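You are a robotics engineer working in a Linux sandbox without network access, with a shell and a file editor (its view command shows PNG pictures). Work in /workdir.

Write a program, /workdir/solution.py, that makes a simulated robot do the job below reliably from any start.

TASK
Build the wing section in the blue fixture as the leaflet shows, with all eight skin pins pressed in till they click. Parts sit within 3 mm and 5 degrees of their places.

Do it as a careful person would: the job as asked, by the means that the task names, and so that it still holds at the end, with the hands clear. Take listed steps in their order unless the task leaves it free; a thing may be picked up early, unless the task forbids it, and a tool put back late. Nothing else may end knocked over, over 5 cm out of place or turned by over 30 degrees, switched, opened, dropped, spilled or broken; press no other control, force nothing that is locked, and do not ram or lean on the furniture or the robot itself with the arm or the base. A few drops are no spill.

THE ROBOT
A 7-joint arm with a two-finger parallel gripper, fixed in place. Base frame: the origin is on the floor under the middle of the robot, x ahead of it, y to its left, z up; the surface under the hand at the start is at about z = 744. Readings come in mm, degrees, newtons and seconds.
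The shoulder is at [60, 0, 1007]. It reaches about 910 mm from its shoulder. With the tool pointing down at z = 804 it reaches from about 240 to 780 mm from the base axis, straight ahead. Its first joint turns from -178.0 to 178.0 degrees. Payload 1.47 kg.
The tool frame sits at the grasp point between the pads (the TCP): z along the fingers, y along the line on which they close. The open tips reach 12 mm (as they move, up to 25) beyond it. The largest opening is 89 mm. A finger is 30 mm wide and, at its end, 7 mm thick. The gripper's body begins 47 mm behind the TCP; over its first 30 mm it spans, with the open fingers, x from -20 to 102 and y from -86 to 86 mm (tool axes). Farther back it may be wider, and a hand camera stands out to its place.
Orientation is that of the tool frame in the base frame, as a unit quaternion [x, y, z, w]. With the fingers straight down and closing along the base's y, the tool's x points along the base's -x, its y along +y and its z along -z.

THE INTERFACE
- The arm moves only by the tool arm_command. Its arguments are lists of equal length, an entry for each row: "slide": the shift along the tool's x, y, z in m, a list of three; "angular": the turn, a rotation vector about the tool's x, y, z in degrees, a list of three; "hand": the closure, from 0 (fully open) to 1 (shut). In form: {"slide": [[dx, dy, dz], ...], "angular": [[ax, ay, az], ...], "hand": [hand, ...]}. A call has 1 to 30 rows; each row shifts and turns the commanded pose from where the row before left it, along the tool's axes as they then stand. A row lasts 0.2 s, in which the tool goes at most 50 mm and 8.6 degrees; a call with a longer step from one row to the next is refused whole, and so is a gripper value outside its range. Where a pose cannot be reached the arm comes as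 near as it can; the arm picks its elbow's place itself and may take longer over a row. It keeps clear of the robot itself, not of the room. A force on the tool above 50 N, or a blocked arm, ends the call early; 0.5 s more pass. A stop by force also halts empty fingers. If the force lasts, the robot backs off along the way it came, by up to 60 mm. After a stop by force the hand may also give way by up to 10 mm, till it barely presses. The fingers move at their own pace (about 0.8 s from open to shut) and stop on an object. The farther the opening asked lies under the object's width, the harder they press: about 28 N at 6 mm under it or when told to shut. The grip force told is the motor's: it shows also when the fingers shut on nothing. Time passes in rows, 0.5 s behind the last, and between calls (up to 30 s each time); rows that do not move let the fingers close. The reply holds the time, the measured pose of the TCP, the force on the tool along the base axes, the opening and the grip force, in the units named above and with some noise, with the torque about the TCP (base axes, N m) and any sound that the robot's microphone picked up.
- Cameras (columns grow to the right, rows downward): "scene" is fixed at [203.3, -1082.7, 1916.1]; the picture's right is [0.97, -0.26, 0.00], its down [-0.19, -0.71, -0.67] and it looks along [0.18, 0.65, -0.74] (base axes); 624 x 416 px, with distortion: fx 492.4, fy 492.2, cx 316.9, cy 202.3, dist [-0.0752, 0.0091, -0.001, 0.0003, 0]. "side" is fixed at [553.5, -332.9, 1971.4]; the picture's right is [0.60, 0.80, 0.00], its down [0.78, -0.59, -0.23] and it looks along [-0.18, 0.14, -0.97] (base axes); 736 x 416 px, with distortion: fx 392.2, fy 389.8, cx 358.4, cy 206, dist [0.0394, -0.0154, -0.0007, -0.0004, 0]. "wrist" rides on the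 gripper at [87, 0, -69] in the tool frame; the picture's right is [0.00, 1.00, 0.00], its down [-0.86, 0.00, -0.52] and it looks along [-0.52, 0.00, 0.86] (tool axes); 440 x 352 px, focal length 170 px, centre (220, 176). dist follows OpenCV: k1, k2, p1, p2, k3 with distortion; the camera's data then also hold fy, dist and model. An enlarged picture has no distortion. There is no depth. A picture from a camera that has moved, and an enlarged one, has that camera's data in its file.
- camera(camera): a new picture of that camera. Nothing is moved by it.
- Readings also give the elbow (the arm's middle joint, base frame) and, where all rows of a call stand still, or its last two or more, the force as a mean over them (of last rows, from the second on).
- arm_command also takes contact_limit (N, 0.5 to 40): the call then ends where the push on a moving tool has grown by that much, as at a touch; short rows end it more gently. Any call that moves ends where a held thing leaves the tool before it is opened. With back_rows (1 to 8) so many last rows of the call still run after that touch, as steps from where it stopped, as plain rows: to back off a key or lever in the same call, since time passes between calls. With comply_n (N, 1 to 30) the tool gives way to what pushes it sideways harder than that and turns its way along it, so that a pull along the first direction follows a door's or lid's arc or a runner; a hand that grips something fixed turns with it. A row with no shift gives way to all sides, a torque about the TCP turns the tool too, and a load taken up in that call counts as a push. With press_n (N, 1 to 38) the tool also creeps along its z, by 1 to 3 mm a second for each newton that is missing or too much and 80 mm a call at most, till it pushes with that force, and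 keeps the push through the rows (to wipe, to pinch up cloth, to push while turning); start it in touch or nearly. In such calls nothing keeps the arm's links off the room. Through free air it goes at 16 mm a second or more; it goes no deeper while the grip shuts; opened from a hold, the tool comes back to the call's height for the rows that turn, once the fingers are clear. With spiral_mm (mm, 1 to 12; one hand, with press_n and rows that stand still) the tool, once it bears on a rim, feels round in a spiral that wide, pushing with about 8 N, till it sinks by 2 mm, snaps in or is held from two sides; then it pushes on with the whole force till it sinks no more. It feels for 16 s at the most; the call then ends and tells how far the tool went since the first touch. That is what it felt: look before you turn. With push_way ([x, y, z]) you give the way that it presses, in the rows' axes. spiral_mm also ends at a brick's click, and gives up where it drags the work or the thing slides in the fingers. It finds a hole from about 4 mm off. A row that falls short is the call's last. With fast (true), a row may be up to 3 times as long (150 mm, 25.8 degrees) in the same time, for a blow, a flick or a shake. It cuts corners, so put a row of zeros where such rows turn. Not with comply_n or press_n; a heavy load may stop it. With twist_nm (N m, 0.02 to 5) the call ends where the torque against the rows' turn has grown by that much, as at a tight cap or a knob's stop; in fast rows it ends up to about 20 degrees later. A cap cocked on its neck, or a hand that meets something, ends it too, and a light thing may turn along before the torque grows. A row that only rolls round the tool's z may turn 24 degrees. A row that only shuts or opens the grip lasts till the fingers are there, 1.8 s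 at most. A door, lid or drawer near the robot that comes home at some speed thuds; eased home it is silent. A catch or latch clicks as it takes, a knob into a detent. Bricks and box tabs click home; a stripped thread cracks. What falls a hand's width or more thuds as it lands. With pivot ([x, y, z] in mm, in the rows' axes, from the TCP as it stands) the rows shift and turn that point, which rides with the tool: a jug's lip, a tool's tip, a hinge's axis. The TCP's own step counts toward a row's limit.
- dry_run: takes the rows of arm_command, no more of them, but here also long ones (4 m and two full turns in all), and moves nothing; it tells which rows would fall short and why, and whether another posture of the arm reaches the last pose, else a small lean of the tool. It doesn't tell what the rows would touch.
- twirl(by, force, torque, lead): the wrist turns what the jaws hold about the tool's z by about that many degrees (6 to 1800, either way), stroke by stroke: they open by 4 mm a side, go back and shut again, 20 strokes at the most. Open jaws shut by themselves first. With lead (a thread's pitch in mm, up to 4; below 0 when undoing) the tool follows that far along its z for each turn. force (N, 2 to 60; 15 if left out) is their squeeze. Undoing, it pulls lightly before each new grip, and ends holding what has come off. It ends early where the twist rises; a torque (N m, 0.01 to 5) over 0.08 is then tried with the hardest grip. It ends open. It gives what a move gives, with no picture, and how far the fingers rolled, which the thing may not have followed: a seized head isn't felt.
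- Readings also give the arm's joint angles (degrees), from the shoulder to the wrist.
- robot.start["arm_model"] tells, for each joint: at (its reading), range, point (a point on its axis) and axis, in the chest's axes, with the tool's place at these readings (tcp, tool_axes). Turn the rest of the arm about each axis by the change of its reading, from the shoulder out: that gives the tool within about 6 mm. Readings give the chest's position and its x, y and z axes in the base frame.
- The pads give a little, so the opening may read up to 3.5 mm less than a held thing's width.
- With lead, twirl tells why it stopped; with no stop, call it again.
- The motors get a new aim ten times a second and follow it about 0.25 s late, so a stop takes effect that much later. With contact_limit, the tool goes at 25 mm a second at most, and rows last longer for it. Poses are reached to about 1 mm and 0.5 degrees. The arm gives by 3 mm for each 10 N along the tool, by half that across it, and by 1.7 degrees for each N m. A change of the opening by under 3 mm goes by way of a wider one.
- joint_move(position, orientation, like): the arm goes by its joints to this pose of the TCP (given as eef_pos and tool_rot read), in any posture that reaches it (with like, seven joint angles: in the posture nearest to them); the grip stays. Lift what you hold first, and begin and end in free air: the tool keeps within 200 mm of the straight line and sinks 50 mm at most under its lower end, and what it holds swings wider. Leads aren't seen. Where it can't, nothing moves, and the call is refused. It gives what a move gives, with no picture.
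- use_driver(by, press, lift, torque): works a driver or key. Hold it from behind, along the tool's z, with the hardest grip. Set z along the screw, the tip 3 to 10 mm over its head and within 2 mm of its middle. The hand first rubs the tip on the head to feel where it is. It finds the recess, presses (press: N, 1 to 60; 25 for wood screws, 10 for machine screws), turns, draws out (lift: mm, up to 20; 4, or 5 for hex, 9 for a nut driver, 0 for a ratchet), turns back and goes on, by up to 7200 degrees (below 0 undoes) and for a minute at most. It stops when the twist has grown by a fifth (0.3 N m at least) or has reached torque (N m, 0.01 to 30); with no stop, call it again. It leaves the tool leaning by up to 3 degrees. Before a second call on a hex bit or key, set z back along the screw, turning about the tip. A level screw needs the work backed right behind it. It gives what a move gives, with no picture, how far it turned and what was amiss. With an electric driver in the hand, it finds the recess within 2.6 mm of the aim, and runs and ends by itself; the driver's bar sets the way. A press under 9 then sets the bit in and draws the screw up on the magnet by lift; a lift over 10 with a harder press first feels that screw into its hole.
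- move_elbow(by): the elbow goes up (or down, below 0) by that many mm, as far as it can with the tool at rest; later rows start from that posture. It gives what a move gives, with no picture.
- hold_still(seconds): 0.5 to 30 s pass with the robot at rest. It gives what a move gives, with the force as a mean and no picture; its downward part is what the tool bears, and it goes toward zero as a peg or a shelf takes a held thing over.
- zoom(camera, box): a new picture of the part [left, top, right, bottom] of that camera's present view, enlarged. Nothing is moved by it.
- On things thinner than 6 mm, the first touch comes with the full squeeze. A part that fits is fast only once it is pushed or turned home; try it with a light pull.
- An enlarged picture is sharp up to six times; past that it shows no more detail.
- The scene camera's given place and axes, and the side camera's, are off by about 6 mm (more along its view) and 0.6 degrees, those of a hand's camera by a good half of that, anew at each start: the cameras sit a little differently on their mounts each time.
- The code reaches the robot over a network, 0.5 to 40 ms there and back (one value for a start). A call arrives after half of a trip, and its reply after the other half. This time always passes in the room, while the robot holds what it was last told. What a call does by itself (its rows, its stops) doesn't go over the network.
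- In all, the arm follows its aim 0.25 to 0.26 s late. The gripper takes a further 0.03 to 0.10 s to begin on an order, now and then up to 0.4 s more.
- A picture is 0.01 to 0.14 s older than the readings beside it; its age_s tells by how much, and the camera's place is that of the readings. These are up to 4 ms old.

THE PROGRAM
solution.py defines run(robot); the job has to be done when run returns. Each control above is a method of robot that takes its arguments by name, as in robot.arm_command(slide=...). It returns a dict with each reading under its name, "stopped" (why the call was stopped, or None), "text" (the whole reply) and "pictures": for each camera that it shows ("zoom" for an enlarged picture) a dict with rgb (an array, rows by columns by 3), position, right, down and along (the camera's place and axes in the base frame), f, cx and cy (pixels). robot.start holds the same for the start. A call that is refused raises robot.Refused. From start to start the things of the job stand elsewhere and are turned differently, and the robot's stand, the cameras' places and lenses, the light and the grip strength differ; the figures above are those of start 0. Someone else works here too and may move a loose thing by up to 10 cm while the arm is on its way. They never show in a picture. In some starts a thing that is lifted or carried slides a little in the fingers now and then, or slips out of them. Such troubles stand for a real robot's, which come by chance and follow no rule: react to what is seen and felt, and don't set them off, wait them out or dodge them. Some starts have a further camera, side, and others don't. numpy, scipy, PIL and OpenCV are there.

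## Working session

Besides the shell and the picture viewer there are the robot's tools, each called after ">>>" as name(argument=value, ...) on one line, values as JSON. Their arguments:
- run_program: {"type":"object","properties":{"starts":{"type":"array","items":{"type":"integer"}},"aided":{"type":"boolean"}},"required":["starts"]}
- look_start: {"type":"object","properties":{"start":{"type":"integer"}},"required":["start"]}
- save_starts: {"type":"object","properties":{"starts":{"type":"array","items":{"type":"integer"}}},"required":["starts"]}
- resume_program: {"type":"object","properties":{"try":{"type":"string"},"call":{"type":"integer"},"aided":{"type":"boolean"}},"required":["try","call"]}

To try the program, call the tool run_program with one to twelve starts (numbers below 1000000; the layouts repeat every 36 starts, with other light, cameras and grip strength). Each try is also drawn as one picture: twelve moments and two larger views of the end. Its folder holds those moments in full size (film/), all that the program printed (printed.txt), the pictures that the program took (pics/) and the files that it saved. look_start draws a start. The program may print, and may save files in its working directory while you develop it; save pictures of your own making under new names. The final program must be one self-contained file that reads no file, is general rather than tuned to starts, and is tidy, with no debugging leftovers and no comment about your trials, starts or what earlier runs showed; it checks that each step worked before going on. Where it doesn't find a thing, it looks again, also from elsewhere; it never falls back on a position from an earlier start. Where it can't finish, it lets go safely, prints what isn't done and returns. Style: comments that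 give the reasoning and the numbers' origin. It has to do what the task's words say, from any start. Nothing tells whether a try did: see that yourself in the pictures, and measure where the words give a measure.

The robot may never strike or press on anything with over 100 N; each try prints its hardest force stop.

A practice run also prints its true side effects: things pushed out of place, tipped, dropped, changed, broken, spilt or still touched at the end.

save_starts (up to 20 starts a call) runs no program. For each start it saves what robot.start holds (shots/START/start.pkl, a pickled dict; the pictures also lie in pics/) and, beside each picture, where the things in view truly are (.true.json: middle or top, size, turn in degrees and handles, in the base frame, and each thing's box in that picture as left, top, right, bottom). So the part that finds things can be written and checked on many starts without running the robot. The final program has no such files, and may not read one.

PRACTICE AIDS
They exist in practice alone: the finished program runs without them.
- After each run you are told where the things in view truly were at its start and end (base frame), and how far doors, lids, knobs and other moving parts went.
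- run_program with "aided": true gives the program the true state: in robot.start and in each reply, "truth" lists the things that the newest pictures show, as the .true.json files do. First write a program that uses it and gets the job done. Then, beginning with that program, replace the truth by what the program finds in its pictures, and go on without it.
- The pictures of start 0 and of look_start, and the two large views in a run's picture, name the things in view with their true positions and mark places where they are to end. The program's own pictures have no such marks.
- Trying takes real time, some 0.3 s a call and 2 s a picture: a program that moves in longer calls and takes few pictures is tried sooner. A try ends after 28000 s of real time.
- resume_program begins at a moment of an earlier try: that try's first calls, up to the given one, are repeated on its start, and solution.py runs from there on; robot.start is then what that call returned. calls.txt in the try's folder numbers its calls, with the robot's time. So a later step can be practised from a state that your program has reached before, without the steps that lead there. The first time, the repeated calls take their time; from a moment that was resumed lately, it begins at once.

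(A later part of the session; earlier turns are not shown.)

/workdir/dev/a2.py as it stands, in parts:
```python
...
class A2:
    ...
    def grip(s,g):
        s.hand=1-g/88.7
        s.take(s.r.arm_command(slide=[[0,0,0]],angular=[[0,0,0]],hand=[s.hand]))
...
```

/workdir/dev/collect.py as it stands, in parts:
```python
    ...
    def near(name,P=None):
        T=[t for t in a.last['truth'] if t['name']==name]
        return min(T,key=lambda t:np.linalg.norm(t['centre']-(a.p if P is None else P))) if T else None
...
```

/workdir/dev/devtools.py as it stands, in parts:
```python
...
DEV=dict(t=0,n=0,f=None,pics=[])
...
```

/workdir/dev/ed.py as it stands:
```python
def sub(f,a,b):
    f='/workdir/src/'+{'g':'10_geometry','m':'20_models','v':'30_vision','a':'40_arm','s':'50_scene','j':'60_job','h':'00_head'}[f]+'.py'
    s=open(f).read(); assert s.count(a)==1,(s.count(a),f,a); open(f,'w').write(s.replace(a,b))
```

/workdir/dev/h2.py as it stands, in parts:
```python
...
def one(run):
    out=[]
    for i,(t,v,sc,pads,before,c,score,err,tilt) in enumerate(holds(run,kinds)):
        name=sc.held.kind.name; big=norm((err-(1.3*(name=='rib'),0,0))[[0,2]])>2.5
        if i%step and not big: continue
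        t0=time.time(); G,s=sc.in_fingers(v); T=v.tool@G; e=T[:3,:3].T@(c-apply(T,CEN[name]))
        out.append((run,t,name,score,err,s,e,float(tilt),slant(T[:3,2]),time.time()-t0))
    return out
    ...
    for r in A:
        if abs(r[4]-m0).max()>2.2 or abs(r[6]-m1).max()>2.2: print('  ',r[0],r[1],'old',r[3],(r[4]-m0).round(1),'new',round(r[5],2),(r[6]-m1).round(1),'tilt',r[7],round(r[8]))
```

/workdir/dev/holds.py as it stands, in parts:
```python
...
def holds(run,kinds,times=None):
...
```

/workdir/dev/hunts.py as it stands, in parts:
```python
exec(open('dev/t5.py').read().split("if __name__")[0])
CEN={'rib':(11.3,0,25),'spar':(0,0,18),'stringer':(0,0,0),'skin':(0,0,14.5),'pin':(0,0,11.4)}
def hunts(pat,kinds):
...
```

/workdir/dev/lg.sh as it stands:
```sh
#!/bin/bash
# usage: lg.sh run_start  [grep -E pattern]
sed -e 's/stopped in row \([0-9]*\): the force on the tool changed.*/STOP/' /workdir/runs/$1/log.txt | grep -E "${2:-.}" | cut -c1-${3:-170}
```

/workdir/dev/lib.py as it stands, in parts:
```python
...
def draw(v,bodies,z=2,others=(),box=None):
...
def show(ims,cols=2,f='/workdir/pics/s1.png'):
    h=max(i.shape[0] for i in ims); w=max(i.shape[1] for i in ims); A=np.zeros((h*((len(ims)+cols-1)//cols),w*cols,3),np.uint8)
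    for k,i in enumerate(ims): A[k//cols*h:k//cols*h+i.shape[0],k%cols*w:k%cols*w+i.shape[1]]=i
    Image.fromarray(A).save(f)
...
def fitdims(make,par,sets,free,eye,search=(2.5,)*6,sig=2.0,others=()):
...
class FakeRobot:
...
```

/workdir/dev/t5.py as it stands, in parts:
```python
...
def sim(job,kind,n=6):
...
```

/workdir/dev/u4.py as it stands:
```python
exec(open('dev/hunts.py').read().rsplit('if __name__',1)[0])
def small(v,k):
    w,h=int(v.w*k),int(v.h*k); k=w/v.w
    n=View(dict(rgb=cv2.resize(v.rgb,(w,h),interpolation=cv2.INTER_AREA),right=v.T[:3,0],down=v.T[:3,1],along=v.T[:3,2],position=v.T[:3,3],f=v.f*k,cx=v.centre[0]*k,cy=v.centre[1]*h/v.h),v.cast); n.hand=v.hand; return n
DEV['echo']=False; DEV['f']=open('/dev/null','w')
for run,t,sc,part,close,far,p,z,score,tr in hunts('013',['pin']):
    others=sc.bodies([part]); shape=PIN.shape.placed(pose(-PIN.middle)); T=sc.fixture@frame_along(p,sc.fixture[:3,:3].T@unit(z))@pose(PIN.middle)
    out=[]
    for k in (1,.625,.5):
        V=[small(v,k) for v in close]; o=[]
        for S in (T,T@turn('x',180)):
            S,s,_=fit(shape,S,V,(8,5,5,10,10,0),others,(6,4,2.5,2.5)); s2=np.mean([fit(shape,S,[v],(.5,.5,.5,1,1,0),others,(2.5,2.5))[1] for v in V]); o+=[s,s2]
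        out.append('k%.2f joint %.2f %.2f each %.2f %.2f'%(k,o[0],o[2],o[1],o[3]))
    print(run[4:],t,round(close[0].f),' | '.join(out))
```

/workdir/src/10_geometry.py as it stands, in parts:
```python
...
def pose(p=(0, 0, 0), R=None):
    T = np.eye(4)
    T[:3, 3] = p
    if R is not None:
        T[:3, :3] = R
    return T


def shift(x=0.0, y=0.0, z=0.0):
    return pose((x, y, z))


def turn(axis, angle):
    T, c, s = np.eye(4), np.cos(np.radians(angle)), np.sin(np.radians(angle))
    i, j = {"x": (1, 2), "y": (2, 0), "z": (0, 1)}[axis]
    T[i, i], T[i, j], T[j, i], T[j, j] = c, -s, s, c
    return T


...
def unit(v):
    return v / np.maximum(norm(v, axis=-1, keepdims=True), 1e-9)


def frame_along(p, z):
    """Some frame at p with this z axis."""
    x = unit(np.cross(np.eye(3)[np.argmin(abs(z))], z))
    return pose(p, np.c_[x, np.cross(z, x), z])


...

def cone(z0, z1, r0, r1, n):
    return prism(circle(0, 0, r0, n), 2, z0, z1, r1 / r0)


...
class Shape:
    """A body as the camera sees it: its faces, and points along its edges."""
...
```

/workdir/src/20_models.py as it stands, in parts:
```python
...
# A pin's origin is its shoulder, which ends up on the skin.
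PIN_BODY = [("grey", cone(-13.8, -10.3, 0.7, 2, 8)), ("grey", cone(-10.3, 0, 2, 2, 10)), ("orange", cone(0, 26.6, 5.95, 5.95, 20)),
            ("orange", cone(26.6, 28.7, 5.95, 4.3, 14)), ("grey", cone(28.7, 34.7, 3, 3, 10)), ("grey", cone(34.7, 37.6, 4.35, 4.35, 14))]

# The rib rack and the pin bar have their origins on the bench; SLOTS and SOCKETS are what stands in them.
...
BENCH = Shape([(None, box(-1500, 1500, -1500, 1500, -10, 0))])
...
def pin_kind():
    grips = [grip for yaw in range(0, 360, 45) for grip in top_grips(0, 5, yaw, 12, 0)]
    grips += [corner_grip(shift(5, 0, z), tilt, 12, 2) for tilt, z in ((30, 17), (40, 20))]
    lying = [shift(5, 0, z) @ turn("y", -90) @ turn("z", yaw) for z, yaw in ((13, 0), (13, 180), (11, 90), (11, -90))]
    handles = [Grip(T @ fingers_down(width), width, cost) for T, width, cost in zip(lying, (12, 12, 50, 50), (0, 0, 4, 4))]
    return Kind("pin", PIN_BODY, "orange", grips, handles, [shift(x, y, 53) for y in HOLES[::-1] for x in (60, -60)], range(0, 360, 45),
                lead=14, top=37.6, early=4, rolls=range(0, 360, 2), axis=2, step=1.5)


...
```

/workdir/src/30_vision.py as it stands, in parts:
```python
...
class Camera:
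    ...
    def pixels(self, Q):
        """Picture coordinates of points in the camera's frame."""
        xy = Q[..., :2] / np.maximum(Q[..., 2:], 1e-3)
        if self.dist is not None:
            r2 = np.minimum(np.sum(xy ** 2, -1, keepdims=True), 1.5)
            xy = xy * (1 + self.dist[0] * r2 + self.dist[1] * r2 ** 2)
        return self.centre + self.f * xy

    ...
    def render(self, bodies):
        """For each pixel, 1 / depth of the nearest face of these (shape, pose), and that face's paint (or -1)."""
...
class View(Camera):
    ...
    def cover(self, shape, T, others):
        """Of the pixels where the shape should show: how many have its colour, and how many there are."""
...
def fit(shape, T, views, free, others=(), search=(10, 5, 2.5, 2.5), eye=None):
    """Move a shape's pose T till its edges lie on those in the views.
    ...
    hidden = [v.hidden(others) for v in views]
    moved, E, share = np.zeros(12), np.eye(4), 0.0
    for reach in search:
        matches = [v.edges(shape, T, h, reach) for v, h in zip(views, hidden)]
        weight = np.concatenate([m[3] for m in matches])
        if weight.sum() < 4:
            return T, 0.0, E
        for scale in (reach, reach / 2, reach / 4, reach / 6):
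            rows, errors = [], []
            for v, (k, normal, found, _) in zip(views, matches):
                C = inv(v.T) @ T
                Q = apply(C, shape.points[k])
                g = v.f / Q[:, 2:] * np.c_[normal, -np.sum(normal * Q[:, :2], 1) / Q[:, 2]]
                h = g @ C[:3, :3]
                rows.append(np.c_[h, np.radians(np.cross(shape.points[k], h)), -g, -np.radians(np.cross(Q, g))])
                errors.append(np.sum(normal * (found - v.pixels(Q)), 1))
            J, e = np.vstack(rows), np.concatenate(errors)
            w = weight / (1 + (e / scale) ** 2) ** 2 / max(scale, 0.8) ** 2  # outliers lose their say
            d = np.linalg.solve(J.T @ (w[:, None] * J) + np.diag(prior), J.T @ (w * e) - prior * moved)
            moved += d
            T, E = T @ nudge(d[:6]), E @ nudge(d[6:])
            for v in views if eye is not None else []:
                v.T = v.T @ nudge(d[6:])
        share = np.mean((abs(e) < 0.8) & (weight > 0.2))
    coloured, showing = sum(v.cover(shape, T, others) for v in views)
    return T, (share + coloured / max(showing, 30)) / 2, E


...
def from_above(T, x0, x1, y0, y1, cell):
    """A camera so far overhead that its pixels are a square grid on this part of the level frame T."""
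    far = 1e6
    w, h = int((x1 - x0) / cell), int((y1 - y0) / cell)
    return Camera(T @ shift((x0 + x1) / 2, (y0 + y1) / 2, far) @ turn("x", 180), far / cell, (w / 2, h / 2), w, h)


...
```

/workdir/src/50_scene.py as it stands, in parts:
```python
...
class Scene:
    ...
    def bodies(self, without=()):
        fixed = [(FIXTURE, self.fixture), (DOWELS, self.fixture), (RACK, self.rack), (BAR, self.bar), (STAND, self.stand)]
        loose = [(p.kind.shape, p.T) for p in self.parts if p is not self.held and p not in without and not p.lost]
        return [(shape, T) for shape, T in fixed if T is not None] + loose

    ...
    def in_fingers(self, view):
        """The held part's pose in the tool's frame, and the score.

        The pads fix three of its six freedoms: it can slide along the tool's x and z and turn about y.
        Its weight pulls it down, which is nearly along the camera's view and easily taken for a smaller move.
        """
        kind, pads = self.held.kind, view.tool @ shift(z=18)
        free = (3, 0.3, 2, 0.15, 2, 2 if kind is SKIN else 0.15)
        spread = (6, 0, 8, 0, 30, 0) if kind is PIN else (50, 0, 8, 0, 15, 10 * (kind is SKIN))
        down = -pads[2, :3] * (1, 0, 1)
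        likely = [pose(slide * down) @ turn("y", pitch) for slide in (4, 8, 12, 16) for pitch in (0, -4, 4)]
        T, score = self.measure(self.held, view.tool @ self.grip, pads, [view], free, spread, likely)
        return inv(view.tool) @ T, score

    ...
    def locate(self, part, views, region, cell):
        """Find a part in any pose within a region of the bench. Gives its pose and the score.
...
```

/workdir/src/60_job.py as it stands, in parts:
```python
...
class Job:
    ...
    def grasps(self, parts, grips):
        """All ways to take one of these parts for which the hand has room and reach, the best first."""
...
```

```bash
cd /workdir; export OMP_NUM_THREADS=1 OPENBLAS_NUM_THREADS=1; time python3 dev/h2.py 011,013 spar,stringer,skin,pin 2
```

```text
spar 54 old [-0.18  0.04 -0.31] [0.77 0.74 1.53] 0.99 new [-0.16  0.04 -0.2 ] [0.77 0.75 0.97] 0.99 time 0.9
   013_start54 251.8 old 0.91 [-0.5 -0.4 -2.3] new 0.97 [-0.8 -0.3 -1. ] tilt 0.0 0
   013_start54 283.2 old 0.94 [ 1.   0.1 -2.5] new 0.99 [ 1.2  0.1 -1.4] tilt 0.0 0
   013_start55 467.9 old 0.96 [ 0.3  0.1 -2.5] new 1.0 [ 0.6  0.  -0.3] tilt 39.0 39
   013_start83 298.4 old 0.92 [ 1.   0.7 -2.2] new 0.87 [-2.9  0.7 -1.9] tilt 42.0 43
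stringer 42 old [ 0.16 -0.17  1.39] [2.59 0.88 1.96] 0.935 new [ 0.14 -0.17  1.45] [2.62 0.88 1.96] 0.95 time 0.8
   011_start5 248.7 old 0.85 [ 2.7 -0.9  0. ] new 0.85 [ 2.7 -0.9 -0. ] tilt 0.0 0
   011_start5 252.8 old 0.8 [ 4.7 -0.6 -2. ] new 0.83 [ 3.8 -0.6 -2. ] tilt 3.0 1
   011_start5 254.3 old 0.9 [ 2.7 -0.1 -0.5] new 0.9 [ 2.7 -0.1 -0.6] tilt 2.0 2
   011_start5 257.2 old 0.82 [ 4.7 -0.2 -0.5] new 0.82 [ 4.6 -0.2 -0.7] tilt 0.0 0
   011_start8 272.4 old 0.83 [-6.5  0.1  5. ] new 0.91 [-3.3  0.3  2.3] tilt 0.0 4
   013_start54 383.7 old 0.99 [ 0.7 -0.4 -2.3] new 0.99 [ 0.7 -0.4 -2.4] tilt 0.0 1
skin 15 old [0.07 0.13 0.07] [0.73 0.6  1.23] 0.96 new [0.07 0.14 0.13] [0.73 0.6  1.29] 0.96 time 1.0
pin 70 old [-0.5   0.29 -0.48] [1.54 0.88 1.15] 0.57 new [0.03 0.03 0.82] [1.33 0.85 1.34] 0.55 time 1.0
   011_start2 539.5 old 0.47 [-0.2  0.7 -0.3] new 0.53 [ 2.3 -1.9  2.9] tilt 0.0 2
   013_start53 978.2 old 0.58 [-0.1  0.2  1.6] new 0.61 [ 0.3 -0.3  4.2] tilt 1.0 0
   013_start54 733.9 old 0.67 [ 3.7 -1.   0.2] new 0.71 [-0.8 -0.6 -0. ] tilt 90.0 87
   013_start54 741.5 old 0.57 [ 2.9 -0.7 -0.9] new 0.59 [-0.5 -0.6 -1. ] tilt 1.0 1
   013_start54 744.6 old 0.55 [ 2.6 -0.  -0.9] new 0.61 [-1.5  0.1 -1. ] tilt 1.0 0
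   013_start54 748.6 old 0.56 [ 2.2 -0.6  0.2] new 0.6 [-0.9 -0.4 -0. ] tilt 2.0 0
   013_start54 752.7 old 0.56 [ 1.1 -0.1 -0.5] new 0.62 [-2.3  0.1 -0.8] tilt 2.0 0
   013_start54 784.4 old 0.56 [-1.3  1.5 -2.2] new 0.55 [-0.4  0.6 -1. ] tilt 1.0 1
   013_start83 490.7 old 0.53 [-0.7  0.3 -0.1] new 0.48 [2.2 0.7 2.7] tilt 0.0 1
real	1m32.192s
user	2m49.160s
sys	0m8.816s
```

```bash
cd /workdir; cat > dev/u5.py <<'E'
exec(open('dev/holds.py').read().rsplit('if __name__',1)[0])
ims=[]
for run,times in (('011_start2',(539.5,)),('013_start53',(978.2,)),('013_start83',(490.7,)),('013_start54',(741.5,))):
    for t,v,sc,pads,before,c,score,err,tilt in holds(run,('pin',),times):
        G,s=sc.in_fingers(v); T=v.tool@G; print(run,v.f,s,v.cover(PIN.shape,T,sc.bodies()))
        ims.append(draw(v,[(PIN.shape,T)],2,sc.bodies(),(130,0,310,352)))
show(ims,4)
E
python3 dev/u5.py
```

```text
 scanned -3.16 -0.1 3.67 0.03 1.7 -0. 0.47 0.53
011_start2 468.5 0.5313259275572131 [4484. 6556.]
 scanned -1.69 0.08 2.7 -0. -1.56 -0. 0.56 0.61
013_start53 593.7 0.6058317758261487 [4740. 5854.]
 scanned -2.36 0.12 2.48 0. 2.01 0. 0.45 0.48
013_start83 555.2 0.4807818204913574 [5108. 7628.]
013_start54 563.6 0.5889123428051954 [5914. 7352.]
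```

View /workdir/pics/s1.png

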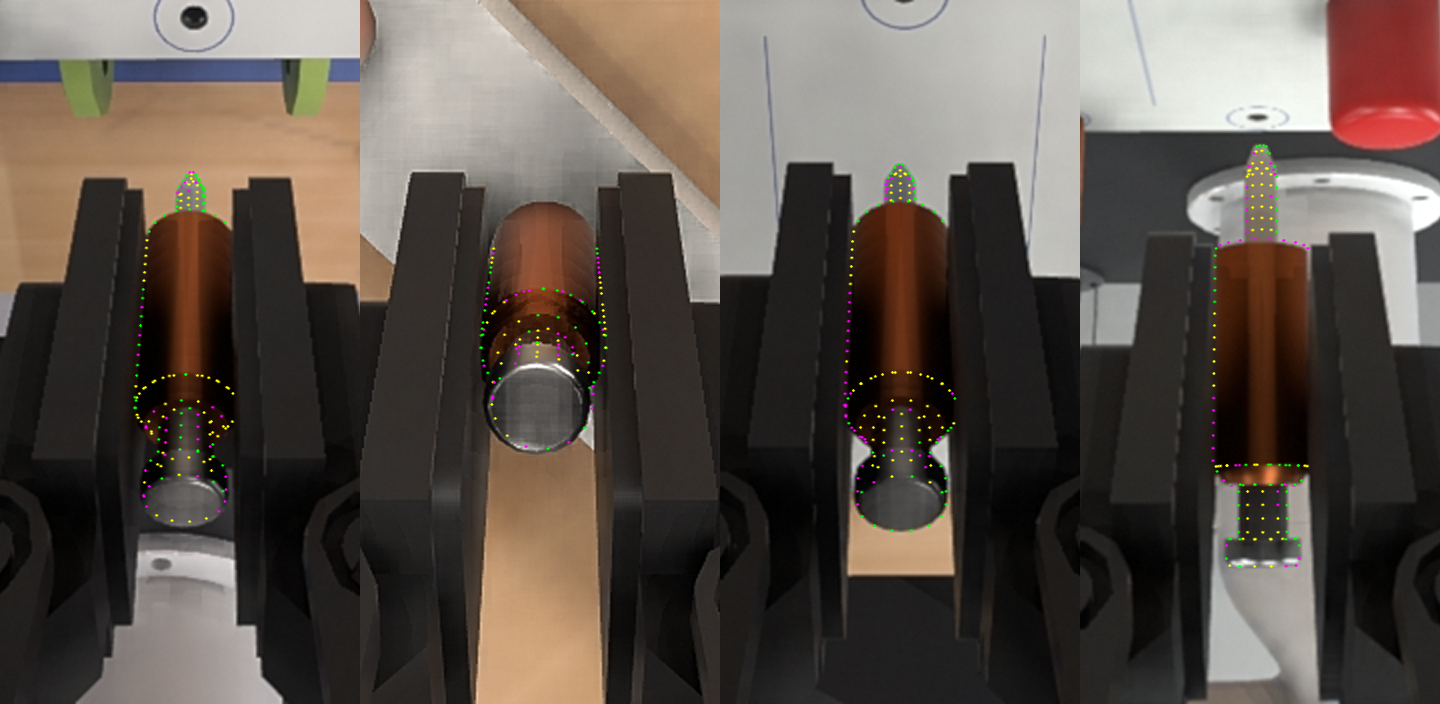

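```bash
cd /workdir; python3 - <<'E'
exec(open('dev/ed.py').read())
sub('g','def cone(z0, z1, r0, r1, n):','def cone(z0, z1, r0, r1, n=14):')
sub('m','''PIN_BODY = [("grey", cone(-13.8, -10.3, 0.7, 2, 8)), ("grey", cone(-10.3, 0, 2, 2, 10)), ("orange", cone(0, 26.6, 5.95, 5.95, 20)),
            ("orange", cone(26.6, 28.7, 5.95, 4.3, 14)), ("grey", cone(28.7, 34.7, 3, 3, 10)), ("grey", cone(34.7, 37.6, 4.35, 4.35, 14))]
''','''PIN_BODY = [("grey", cone(-13.8, -10.3, 0.7, 2)), ("grey", cone(-10.3, 0, 2, 2)), ("orange", cone(0, 26.6, 5.95, 5.95, 20)),
            ("orange", cone(26.6, 28.7, 5.95, 4.3)), ("grey", cone(28.7, 34.7, 3, 3)), ("grey", cone(34.7, 37.6, 4.35, 4.35))]
''')
sub('s','''        spread = (6, 0, 8, 0, 30, 0) if kind is PIN else (50, 0, 8, 0, 15, 10 * (kind is SKIN))
        down = -pads[2, :3] * (1, 0, 1)
        likely = [pose(slide * down) @ turn("y", pitch) for slide in (4, 8, 12, 16) for pitch in (0, -4, 4)]
''','''        spread = (6, 0, 12, 0, 30, 0) if kind is PIN else (50, 0, 8, 0, 15, 10 * (kind is SKIN))
        down = -pads[2, :3] * (1, 0, 1)
        slides = product((6, 12), [0]) if kind is PIN else product((4, 8, 12, 16), (0, -4, 4))
        likely = [pose(slide * down) @ turn("y", pitch) for slide, pitch in slides]
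''')
E
sed -i "s/'pin':(0,0,11.4)/'pin':(0,0,11.9)/" dev/holds.py dev/hunts.py dev/devtools.py
python3 - <<'E'
s=open('/workdir/dev/h2.py').read()
s=s.replace("        t0=time.time();","        if SL:\n            if big: continue\n            rng=np.random.default_rng(i); sl=rng.uniform(3,14); P=v.tool@shift(z=18); sc.grip=inv(v.tool)@shift(z=sl)@P@turn('y',rng.normal(0,1.5))@inv(P)@v.tool@sc.grip\n        t0=time.time();").replace("def one","SL=len(sys.argv)>4\ndef one").replace(">2.2 or",">2.2 and not SL or").replace("abs(r[6]-m1).max()>2.2","abs(r[6]-m1).max()>2.5")
open('/workdir/dev/h2.py','w').write(s)
E
export OMP_NUM_THREADS=1 OPENBLAS_NUM_THREADS=1; python3 dev/h2.py 011,013 pin 1;  python3 dev/h2.py 011,013 pin,spar,stringer,skin 3 s
```

```text
pin 140 old [-0.52  0.3  -0.57] [1.51 0.86 1.19] 0.56 new [0.04 0.02 0.73] [1.28 0.76 1.26] 0.55 time 0.5
   011_start4 478.9 old 0.51 [-0.9  0.6 -1.1] new 0.5 [-1.8  1.2 -3.1] tilt 0.0 1
   013_start50 606.7 old 0.72 [ 2.4 -0.7  0.1] new 0.75 [-1.1 -0.4 -0.1] tilt 90.0 90
   013_start50 617.8 old 0.55 [ 1.1 -0.6 -0. ] new 0.63 [-3.3 -0.2 -0.4] tilt 1.0 1
   013_start53 537.8 old 0.48 [1.2 1.  0.2] new 0.46 [-4.3 -1.4 -1.1] tilt 89.0 90
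   013_start54 733.9 old 0.67 [ 3.7 -1.   0.3] new 0.69 [-0.2 -0.6  0.2] tilt 90.0 91
   013_start54 741.5 old 0.57 [ 2.9 -0.7 -0.9] new 0.64 [-0.2 -0.6 -1. ] tilt 1.0 1
   013_start54 744.6 old 0.55 [ 2.6 -0.  -0.8] new 0.67 [-1.6  0.1 -1. ] tilt 1.0 0
   013_start54 746.1 old 0.56 [ 2.5 -0.  -0.1] new 0.69 [-1.3  0.2 -0.3] tilt 1.0 0
   013_start54 748.6 old 0.56 [ 2.2 -0.6  0.3] new 0.69 [-1.4 -0.4  0.1] tilt 2.0 0
   013_start54 750.1 old 0.54 [ 2.3 -0.9 -0.6] new 0.68 [-1.4 -0.7 -0.8] tilt 2.0 0
   013_start54 752.7 old 0.56 [ 1.1 -0.2 -0.4] new 0.69 [-2.6  0.1 -0.7] tilt 2.0 0
pin 46 old [-0.56  0.29 -0.61] [1.47 0.71 1.2 ] 0.55 new [0.09 0.01 0.55] [2.06 1.19 2.11] 0.52 time 0.5
   011_start1 478.4 old 0.61 [ 0.1 -0.3 -0.8] new 0.51 [-1.3  0.  -3.1] tilt 0.0 0
   011_start2 424.9 old 0.48 [-0.7  0.   0. ] new 0.43 [-2.5  0.2 -1.7] tilt 1.0 1
   011_start4 412.8 old 0.52 [-1.  -0.5 -0.4] new 0.49 [-2.7 -0.2 -2.9] tilt 1.0 1
   013_start50 617.8 old 0.55 [ 1.2 -0.6  0. ] new 0.62 [-3.5 -0.2 -0.2] tilt 1.0 2
   013_start54 843.5 old 0.54 [-0.2  0.5 -1.4] new 0.51 [-1.5  1.3 -3.8] tilt 0.0 0
   013_start77 886.8 old 0.46 [-0.2  0.1  0. ] new 0.43 [-2.1  1.4 -3. ] tilt 1.0 0
spar 38 old [-0.11  0.1  -0.34] [0.64 0.81 1.16] 0.99 new [-0.15  0.11 -0.19] [0.69 0.83 0.83] 1.0 time 0.8
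   013_start48 377.5 old 0.91 [ 0.3  0.1 -2.1] new 0.93 [ 0.7  0.2 -4.3] tilt 0.0 2
stringer 19 old [ 0.08 -0.23  1.41] [0.93 0.86 2.08] 0.91 new [-0.04 -0.24 -0.1 ] [0.95 0.9  3.91] 0.93 time 0.7
   011_start1 245.8 old 0.93 [-0.3  0.6 -0.4] new 0.98 [-0.1  0.5  6.7] tilt 0.0 2
   013_start50 367.2 old 0.97 [-0.4  0.   0.5] new 0.98 [ 0.   0.  -2.6] tilt 0.0 2
   013_start53 304.5 old 0.91 [-0.9  0.   0.2] new 0.91 [-0.8 -0.   3.7] tilt 0.0 0
   013_start54 300.6 old 0.83 [ 0.8 -0.4 -2. ] new 0.86 [ 0.7 -0.4 -4.9] tilt 0.0 3
   013_start54 357.0 old 0.98 [-0.9  0.8 -2.3] new 0.99 [-0.7  0.8 -2.9] tilt 1.0 2
   013_start54 383.7 old 0.99 [ 0.8 -0.3 -2.3] new 0.99 [ 0.7 -0.4 -3. ] tilt 0.0 1
   013_start83 408.0 old 0.91 [-0.5  0.2  0. ] new 0.93 [-0.5  0.3  2.8] tilt 1.0 1
skin 9 old [-0.28  0.13  0.13] [0.8  0.83 1.53] 0.96 new [-0.31  0.13  0.11] [0.79 0.83 1.55] 0.96 time 0.9
```

```bash
cd /workdir; cat > dev/u6.py <<'E'
exec(open('dev/hunts.py').read().rsplit('if __name__',1)[0])
DEV['echo']=False; DEV['f']=open('/dev/null','w')
sets=[]
for run,t,sc,part,close,far,p,z,score,tr in hunts('013',['pin']):
    T=sc.fixture@frame_along(p,sc.fixture[:3,:3].T@unit(z))
    if run.endswith('53') and t in (526.3,639.6): T=T@shift(z=26.6)@turn('x',180)
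    T,s,_=fit(PIN.shape,T,close,(3,3,3,5,5,0),[],(4,2.5,2.5)); print(run,t,s); sets.append([T,close])
def make(tip,tap,rs,rb,b,ch,rc,rt,st,cap,rcap):
    return Shape([("grey", cone(tip, tap, 0.7, rs)), ("grey", cone(tap, 0, rs, rs)), ("orange", cone(0, b, rb, rb, 20)),("orange", cone(b, ch, rb, rc)), ("grey", cone(ch, st, rt, rt)), ("grey", cone(st, cap, rcap, rcap))],1.5)
par=dict(tip=-13.8,tap=-10.3,rs=2,rb=5.95,b=26.6,ch=28.7,rc=4.3,rt=3,st=34.7,cap=37.6,rcap=4.35)
fitdims(make,par,sets,(3,3,3,5,5,0),(1,1,1,.2,.2,.2),sig=1.)
E
python3 dev/u6.py
```

```text
013_start50 593.1 0.7288763574596888
013_start53 468.5 0.7050180516355731
013_start53 526.3 0.7140532897511038
013_start53 582.1 0.6827576527897271
013_start53 639.6 0.6982838476200798
013_start53 693.9 0.6908554061686908
013_start54 553.7 0.7359246964439619
013_start54 662.6 0.6782659355299967
013_start54 719.9 0.6958789403429511
013_start77 756.2 0.6523046950331748
013_start83 580.6 0.7053167385347276
{'tip': (-13.85, 0.01), 'tap': (-10.81, 0.01), 'rs': (1.96, 0.01), 'rb': (5.92, 0.0), 'b': (26.11, 0.01), 'ch': (28.16, 0.01), 'rc': (4.34, 0.01), 'rt': (2.99, 0.01), 'st': (34.18, 0.01), 'cap': (36.68, 0.02), 'rcap': (4.45, 0.01)} med 0.38 in 0.76
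```

```bash
cd /workdir; python3 - <<'E'
exec(open('dev/ed.py').read())
sub('m','''PIN_BODY = [("grey", cone(-13.8, -10.3, 0.7, 2)), ("grey", cone(-10.3, 0, 2, 2)), ("orange", cone(0, 26.6, 5.95, 5.95, 20)),
            ("orange", cone(26.6, 28.7, 5.95, 4.3)), ("grey", cone(28.7, 34.7, 3, 3)), ("grey", cone(34.7, 37.6, 4.35, 4.35))]
''','''PIN_BODY = [("grey", cone(-13.9, -10.8, 0.7, 2)), ("grey", cone(-10.8, 0, 2, 2)), ("orange", cone(0, 26.1, 5.95, 5.95, 20)),
            ("orange", cone(26.1, 28.1, 5.95, 4.35)), ("grey", cone(28.1, 34.1, 3, 3)), ("grey", cone(34.1, 36.7, 4.45, 4.45))]
''')
sub('m','top=37.6','top=37')
E
sed -i "s/'pin':(0,0,11.9)/'pin':(0,0,11.5)/" dev/holds.py dev/hunts.py dev/devtools.py
export OMP_NUM_THREADS=1 OPENBLAS_NUM_THREADS=1; python3 dev/h2.py 011,013 pin 1;  python3 dev/h2.py 011,013 pin 2 s; python3 dev/u4.py | cut -c1-20,58-
```

```text
pin 140 old [-0.52  0.3  -0.57] [1.51 0.86 1.19] 0.56 new [-0.15  0.13  0.09] [0.88 0.79 1.11] 0.59 time 0.4
   013_start50 606.7 old 0.72 [ 2.4 -0.7  0.1] new 0.78 [ 0.3 -0.5 -0. ] tilt 90.0 90
   013_start53 537.8 old 0.48 [1.2 1.  0.2] new 0.49 [-20.8 -17.8  -0.3] tilt 89.0 90
   013_start54 733.9 old 0.67 [ 3.7 -1.   0.3] new 0.72 [ 1.7 -0.8  0.2] tilt 90.0 90
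   013_start54 741.5 old 0.57 [ 2.9 -0.7 -0.9] new 0.66 [ 0.9 -0.7 -0.9] tilt 1.0 1
   013_start54 744.6 old 0.55 [ 2.6 -0.  -0.8] new 0.68 [ 0.5  0.1 -1. ] tilt 1.0 0
   013_start54 746.1 old 0.56 [ 2.5 -0.  -0.1] new 0.71 [ 0.4  0.1 -0.2] tilt 1.0 0
   013_start54 748.6 old 0.56 [ 2.2 -0.6  0.3] new 0.68 [-0.3 -0.5  0.2] tilt 2.0 0
   013_start54 750.1 old 0.54 [ 2.3 -0.9 -0.6] new 0.68 [ 0.7 -0.8 -0.8] tilt 2.0 1
pin 70 old [-0.55  0.29 -0.51] [1.54 0.88 1.21] 0.57 new [-0.17  0.09  0.17] [1.37 0.82 2.18] 0.57 time 0.5
   011_start1 356.2 old 0.63 [ 1.1 -0.4  0.8] new 0.59 [ 3.  -0.6  2.5] tilt 0.0 1
   011_start1 429.4 old 0.51 [-0.4 -0.7 -1.3] new 0.47 [ 2.6 -0.7  2.3] tilt 1.0 1
   011_start4 383.6 old 0.53 [-0.2  0.3 -0.1] new 0.46 [-1.4  0.5 -3.1] tilt 0.0 3
   013_start50 614.5 old 0.57 [ 1.6 -0.3  0.6] new 0.57 [-3.8 -0.1 -2. ] tilt 1.0 19
   013_start53 601.3 old 0.45 [ 1.2 -0.1 -1.4] new 0.54 [-6.6 -0.1  3.5] tilt 90.0 96
   013_start54 746.1 old 0.56 [ 2.5  0.  -0.2] new 0.57 [ 2.8  0.1 -2.4] tilt 1.0 1
   013_start83 602.2 old 0.59 [ 2.  -0.2  0.7] new 0.48 [ 3.3 -0.1 -2.7] tilt 0.0 2
   013_start83 698.0 old 0.57 [0.7 0.4 0.3] new 0.48 [-1.3  2.1 -5.5] tilt 1.0 3
start50 593.1 582 k1k0.62 joint 0.79 0.69 each 0.80 0.70 | k0.50 joint 0.78 0.69 each 0.79 0.71
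start53 468.5 543 k1k0.62 joint 0.76 0.61 each 0.79 0.61 | k0.50 joint 0.77 0.65 each 0.78 0.66
start53 526.3 545 k1k0.62 joint 0.69 0.77 each 0.70 0.79 | k0.50 joint 0.70 0.78 each 0.71 0.78
start53 582.1 545 k1k0.62 joint 0.76 0.61 each 0.79 0.66 | k0.50 joint 0.77 0.67 each 0.79 0.69
start53 639.6 540 k1k0.62 joint 0.66 0.74 each 0.69 0.78 | k0.50 joint 0.69 0.76 each 0.70 0.77
start53 693.9 543 k1k0.62 joint 0.73 0.62 each 0.77 0.64 | k0.50 joint 0.75 0.64 each 0.78 0.69
start54 553.7 681 k1k0.62 joint 0.75 0.64 each 0.79 0.65 | k0.50 joint 0.77 0.69 each 0.79 0.70
start54 662.6 635 k1k0.62 joint 0.72 0.58 each 0.77 0.61 | k0.50 joint 0.74 0.63 each 0.78 0.67
start54 719.9 630 k1k0.62 joint 0.75 0.59 each 0.78 0.67 | k0.50 joint 0.74 0.69 each 0.77 0.71
start77 756.2 614 k1k0.62 joint 0.74 0.63 each 0.77 0.64 | k0.50 joint 0.76 0.64 each 0.78 0.66
start83 580.6 571 k1k0.62 joint 0.79 0.63 each 0.79 0.68 | k0.50 joint 0.78 0.68 each 0.79 0.69
```

```bash
cd /workdir; cp src/30_vision.py /tmp/v.py; python3 - <<'E'
exec(open('dev/ed.py').read())
sub('v','''            rows, errors = [], []
''','''            rows, errors, near = [], [], []
''')
sub('v','''                errors.append(np.sum(normal * (found - v.pixels(Q)), 1))
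''','''                errors.append(np.sum(normal * (found - v.pixels(Q)), 1))
                near.append(np.clip(0.3 * v.f / Q[:, 2], 0.8, 1.5))  # 0.3 mm, in pixels
''')
sub('v','(abs(e) < 0.8)','(abs(e) < np.concatenate(near))')
E
export OMP_NUM_THREADS=1 OPENBLAS_NUM_THREADS=1; python3 dev/h2.py 011,013 pin 1 | head -1;  python3 dev/h2.py 011,013 pin 2 s; python3 dev/u4.py | cut -c1-100
```

```text
pin 140 old [-0.52  0.3  -0.57] [1.51 0.86 1.19] 0.56 new [-0.15  0.13  0.09] [0.88 0.79 1.11] 0.64 time 0.5
pin 70 old [-0.55  0.29 -0.51] [1.54 0.88 1.21] 0.57 new [-0.17  0.09  0.17] [1.29 0.82 2.07] 0.62 time 0.6
   011_start1 356.2 old 0.63 [ 1.1 -0.4  0.8] new 0.63 [ 3.  -0.6  2.5] tilt 0.0 1
   011_start1 429.4 old 0.51 [-0.4 -0.7 -1.3] new 0.52 [ 2.6 -0.7  2.3] tilt 1.0 1
   011_start4 383.6 old 0.53 [-0.2  0.3 -0.1] new 0.51 [-1.4  0.5 -3.1] tilt 0.0 3
   013_start50 614.5 old 0.57 [ 1.6 -0.3  0.6] new 0.6 [-3.8 -0.1 -2. ] tilt 1.0 19
   013_start53 601.3 old 0.45 [ 1.2 -0.1 -1.4] new 0.61 [-6.6 -0.1  3.5] tilt 90.0 96
   013_start54 746.1 old 0.56 [ 2.5  0.  -0.2] new 0.59 [ 2.8  0.1 -2.4] tilt 1.0 1
   013_start83 698.0 old 0.57 [0.7 0.4 0.3] new 0.55 [-1.3  2.1 -5.5] tilt 1.0 3
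start50 593.1 582 k1.00 joint 0.79 0.56 each 0.80 0.58 | k0.62 joint 0.79 0.69 each 0.80 0.70 | k0.5
start53 468.5 543 k1.00 joint 0.76 0.57 each 0.82 0.59 | k0.62 joint 0.76 0.61 each 0.79 0.61 | k0.5
start53 526.3 545 k1.00 joint 0.65 0.57 each 0.66 0.58 | k0.62 joint 0.69 0.77 each 0.70 0.79 | k0.5
start53 582.1 545 k1.00 joint 0.75 0.56 each 0.82 0.58 | k0.62 joint 0.76 0.61 each 0.79 0.66 | k0.5
start53 639.6 540 k1.00 joint 0.63 0.56 each 0.66 0.59 | k0.62 joint 0.66 0.74 each 0.69 0.78 | k0.5
start53 693.9 543 k1.00 joint 0.74 0.52 each 0.78 0.55 | k0.62 joint 0.73 0.62 each 0.77 0.64 | k0.5
start54 553.7 681 k1.00 joint 0.75 0.52 each 0.81 0.52 | k0.62 joint 0.75 0.64 each 0.79 0.65 | k0.5
start54 662.6 635 k1.00 joint 0.72 0.53 each 0.81 0.53 | k0.62 joint 0.72 0.58 each 0.77 0.61 | k0.5
start54 719.9 630 k1.00 joint 0.74 0.51 each 0.77 0.54 | k0.62 joint 0.75 0.59 each 0.78 0.67 | k0.5
start77 756.2 614 k1.00 joint 0.73 0.55 each 0.78 0.55 | k0.62 joint 0.74 0.63 each 0.77 0.64 | k0.5
start83 580.6 571 k1.00 joint 0.80 0.55 each 0.82 0.58 | k0.62 joint 0.79 0.63 each 0.79 0.68 | k0.5
```

```bash
cd /workdir; cp /tmp/v.py src/30_vision.py; cat > dev/u7.py <<'E'
exec(open('dev/hunts.py').read().rsplit('if __name__',1)[0])
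def plot(sc,extra=(),region=(-210,330,-560,560),s=1.2):
    g=from_above(sc.bench,*region,1/s); near,paint=g.render([(BENCH,sc.bench)]+sc.bodies()+list(extra)); z=g.T[2,3]-1/np.maximum(near.astype(float),1e-9)-sc.bench[2,3]
    C=np.array([(200,170,130),(40,60,200),(110,170,60),(210,170,50),(230,100,30),(200,30,30),(240,240,240),(120,120,120),(170,170,190),(20,20,20),(0,0,0)])
    im=(C[paint]*(0.7+0.3*np.clip(z/60,0,1))[...,None]).astype(np.uint8); return np.ascontiguousarray(np.rot90(im))
def lostjob(pat,tt,kind):
  for run,t,sc,part,close,far,p,z,score,tr in hunts(pat,[kind]):
    if abs(t-tt)>1: continue
    r=50 if kind=='pin' else 150; m=p+z*15; DEV['echo']=False; DEV['f']=open('/dev/null','w')
    part.T,s=sc.locate(part,close,(m[0]-r,m[0]+r,m[1]-r,m[1]+r),3); part.lost=False; DEV['echo']=True
    job=Job(FakeRobot(0)); sc.arm=job.arm; job.scene=sc; part.rest=shift(z=100)@part.T
    return job,sc,part,close
if __name__=='__main__':
    ims=[]
    for pat,tt in (('013_start48',350.4),('013_start49',571.1)):
        job,sc,part,close=lostjob(pat,tt,'spar'); print(pat,sc.fixture[:3,3],[(g.grip.T[:3,3].round(),g.opening) for g in job.grasps([part],SPAR.handles)])
        ims+=[plot(sc,s=.7),close[1].rgb.astype(np.uint8)]; sim(job,SPAR)
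    show(ims,2)
E
python3 dev/u7.py;  dev/lg.sh 013_start53 "DROP|SETBACK|hunt|ASIDE|plan pin" | tail -12; tail -3 runs/013_start53/printed.txt
```

```text
013_start48 [350.46 357.34 751.44] []
 1.6 plan spar -32. -228. -12  grip 24. 0. 44  z 0. -0. -1  w 14 roll 0 slant 0 open 28 cost 1.36
GIVEUP 1
013_start49 [500.   104.97 752.26] []
 0.4 plan spar 59. -179. -11  grip 24. 0. 44  z 0. -0. -1  w 14 roll 0 slant 0 open 28 cost 1.36
GIVEUP 0
751.5 ASIDE pin 111. -214. -6  grip -18. 0. 11  z 1. -0. -0  w 50 roll 0 slant 0 open 64 cost 10.16 carry 131. -200. -6  
806.4 hunt pin 112.86 -213.48 -6.05 0.16 0.99 0. 0.71
806.4 plan pin -90. -457. 8  grip 0. 0. 30  z -0. -0. -1  w 12 roll 0 slant 0 open 26 cost 0.03
835.9 plan pin -126. -457. 8  grip 0. 0. 30  z -0. -0. -1  w 12 roll 0 slant 0 open 26 cost 0.04
849.7 DROP pin travel -5. -132. 126  
851.6 SETBACK the pin slipped out of the fingers
905.5 hunt pin -49.41 -435.88 -6.05 0.6 0.8 -0. 0.68
905.5 plan pin -18. -457. 8  grip -3. 3. 32  z 0.1 -0.1 -1. w 12 roll 0 slant 10 open 26 cost 1.26
936.7 plan pin 18. -457. 8  grip -3. 3. 32  z 0.1 -0.1 -1. w 12 roll 0 slant 10 open 26 cost 1.26
967.2 plan pin 54. -457. 8  grip -6. 6. 34  z 0.2 -0.2 -0.9 w 12 roll 0 slant 20 open 26 cost 2.52
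998.0 plan pin 90. -457. 8  grip -6. 6. 34  z 0.2 -0.2 -0.9 w 12 roll 0 slant 20 open 26 cost 2.52
1029.7 plan pin 126. -457. 8  grip -9. 9. 34  z 0.4 -0.4 -0.9 w 12 roll 0 slant 30 open 26 cost 3.78
Putting it down here: the pin slipped out of the fingers
Stopping: there is no way to take the next pin
Not in place: 2 x pin
```

View /workdir/pics/s1.png

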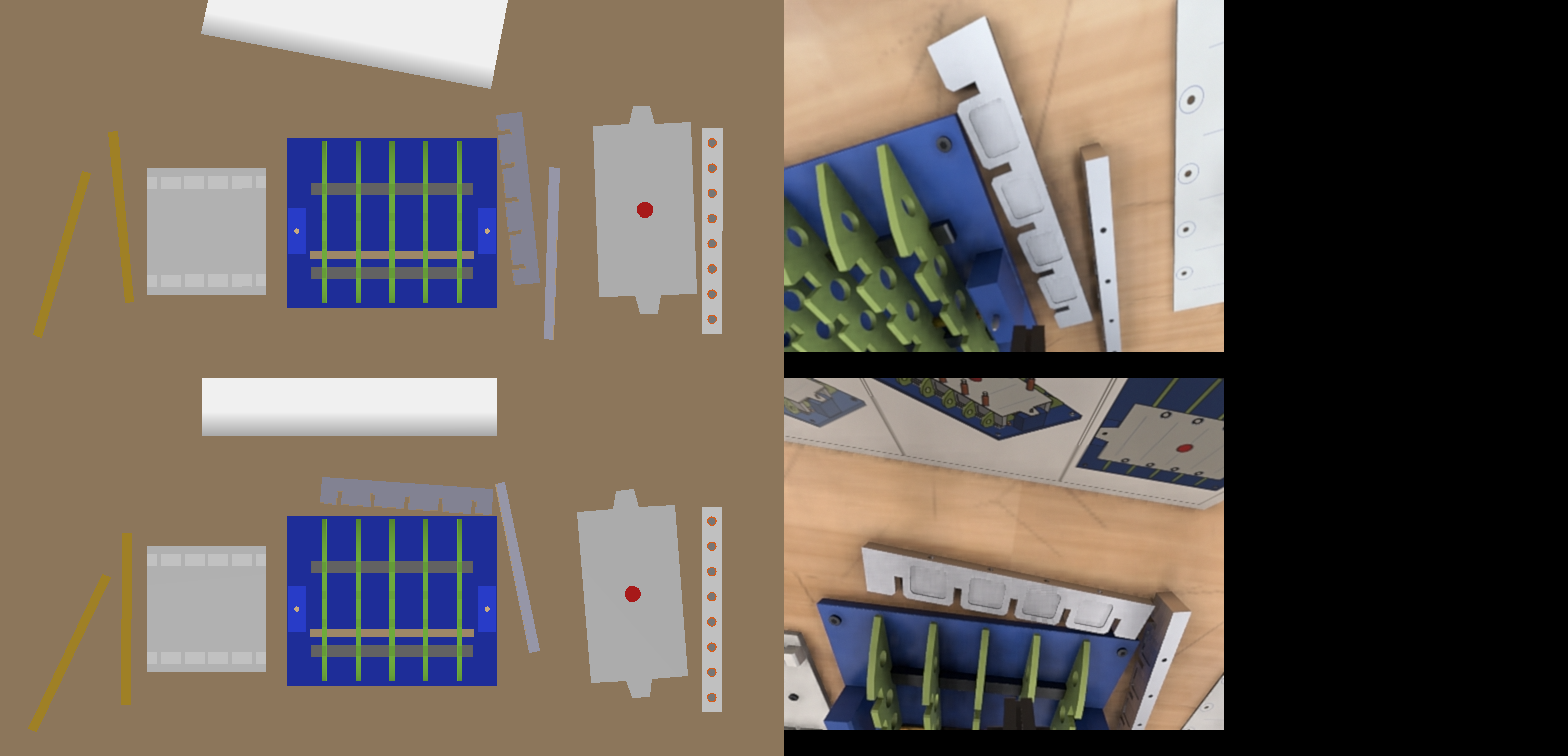

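```bash
cd /workdir; grep -h "SETBACK" runs/01[0-3]*/log.txt | cut -d' ' -f3- | sed 's/[0-9.]\+ mm/N mm/' | sort | uniq -c | sort -rn | cut -c1-150; grep -H "not where" runs/01[0-3]*/log.txt | cut -c1-100 | head -20; awk '$2=="hover"{d=sqrt($4*$4+$5*$5); if(d>4) print FILENAME,$0}' runs/01[0-3]*/log.txt | cut -c6-130 | head -20
```

```text
     43 the rib slipped out of the fingers
     13 the spar slipped out of the fingers
      8 the pin slipped out of the fingers
      4 the stringer slipped out of the fingers
      3 stopped on the way: the held thing left the tool; the commanded pose is now the measured one
      2 the skin slipped out of the fingers
      1 the stringer does not lie between the fingers as planned
      1 the rib won't go into its place
      1 the rib does not lie between the fingers as planned
      1 the fingers shut to N mm, not on the spar
010_start2/log.txt 184.1 hover spar -4.87 0.39 0.08 0.01 0. -0.11 0.91
011_start2/log.txt 211.1 hover spar 12. -0.19 0.06 -0. 0. -0.06 0.97
011_start5/log.txt 179.6 hover spar -6.53 -0.01 0.17 -0. -0. -0.02 0.99
013_start52/log.txt 267.2 hover spar -7.43 -0.21 0.09 -0.01 0.02 0.01 0.99
013_start77/log.txt 238.8 hover spar -5.76 0.02 0. 0. -0.01 0.04 0.99
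013_start77/log.txt 348.6 hover spar -7.04 0.09 0.19 -0. -0.02 0.04 0.99
```

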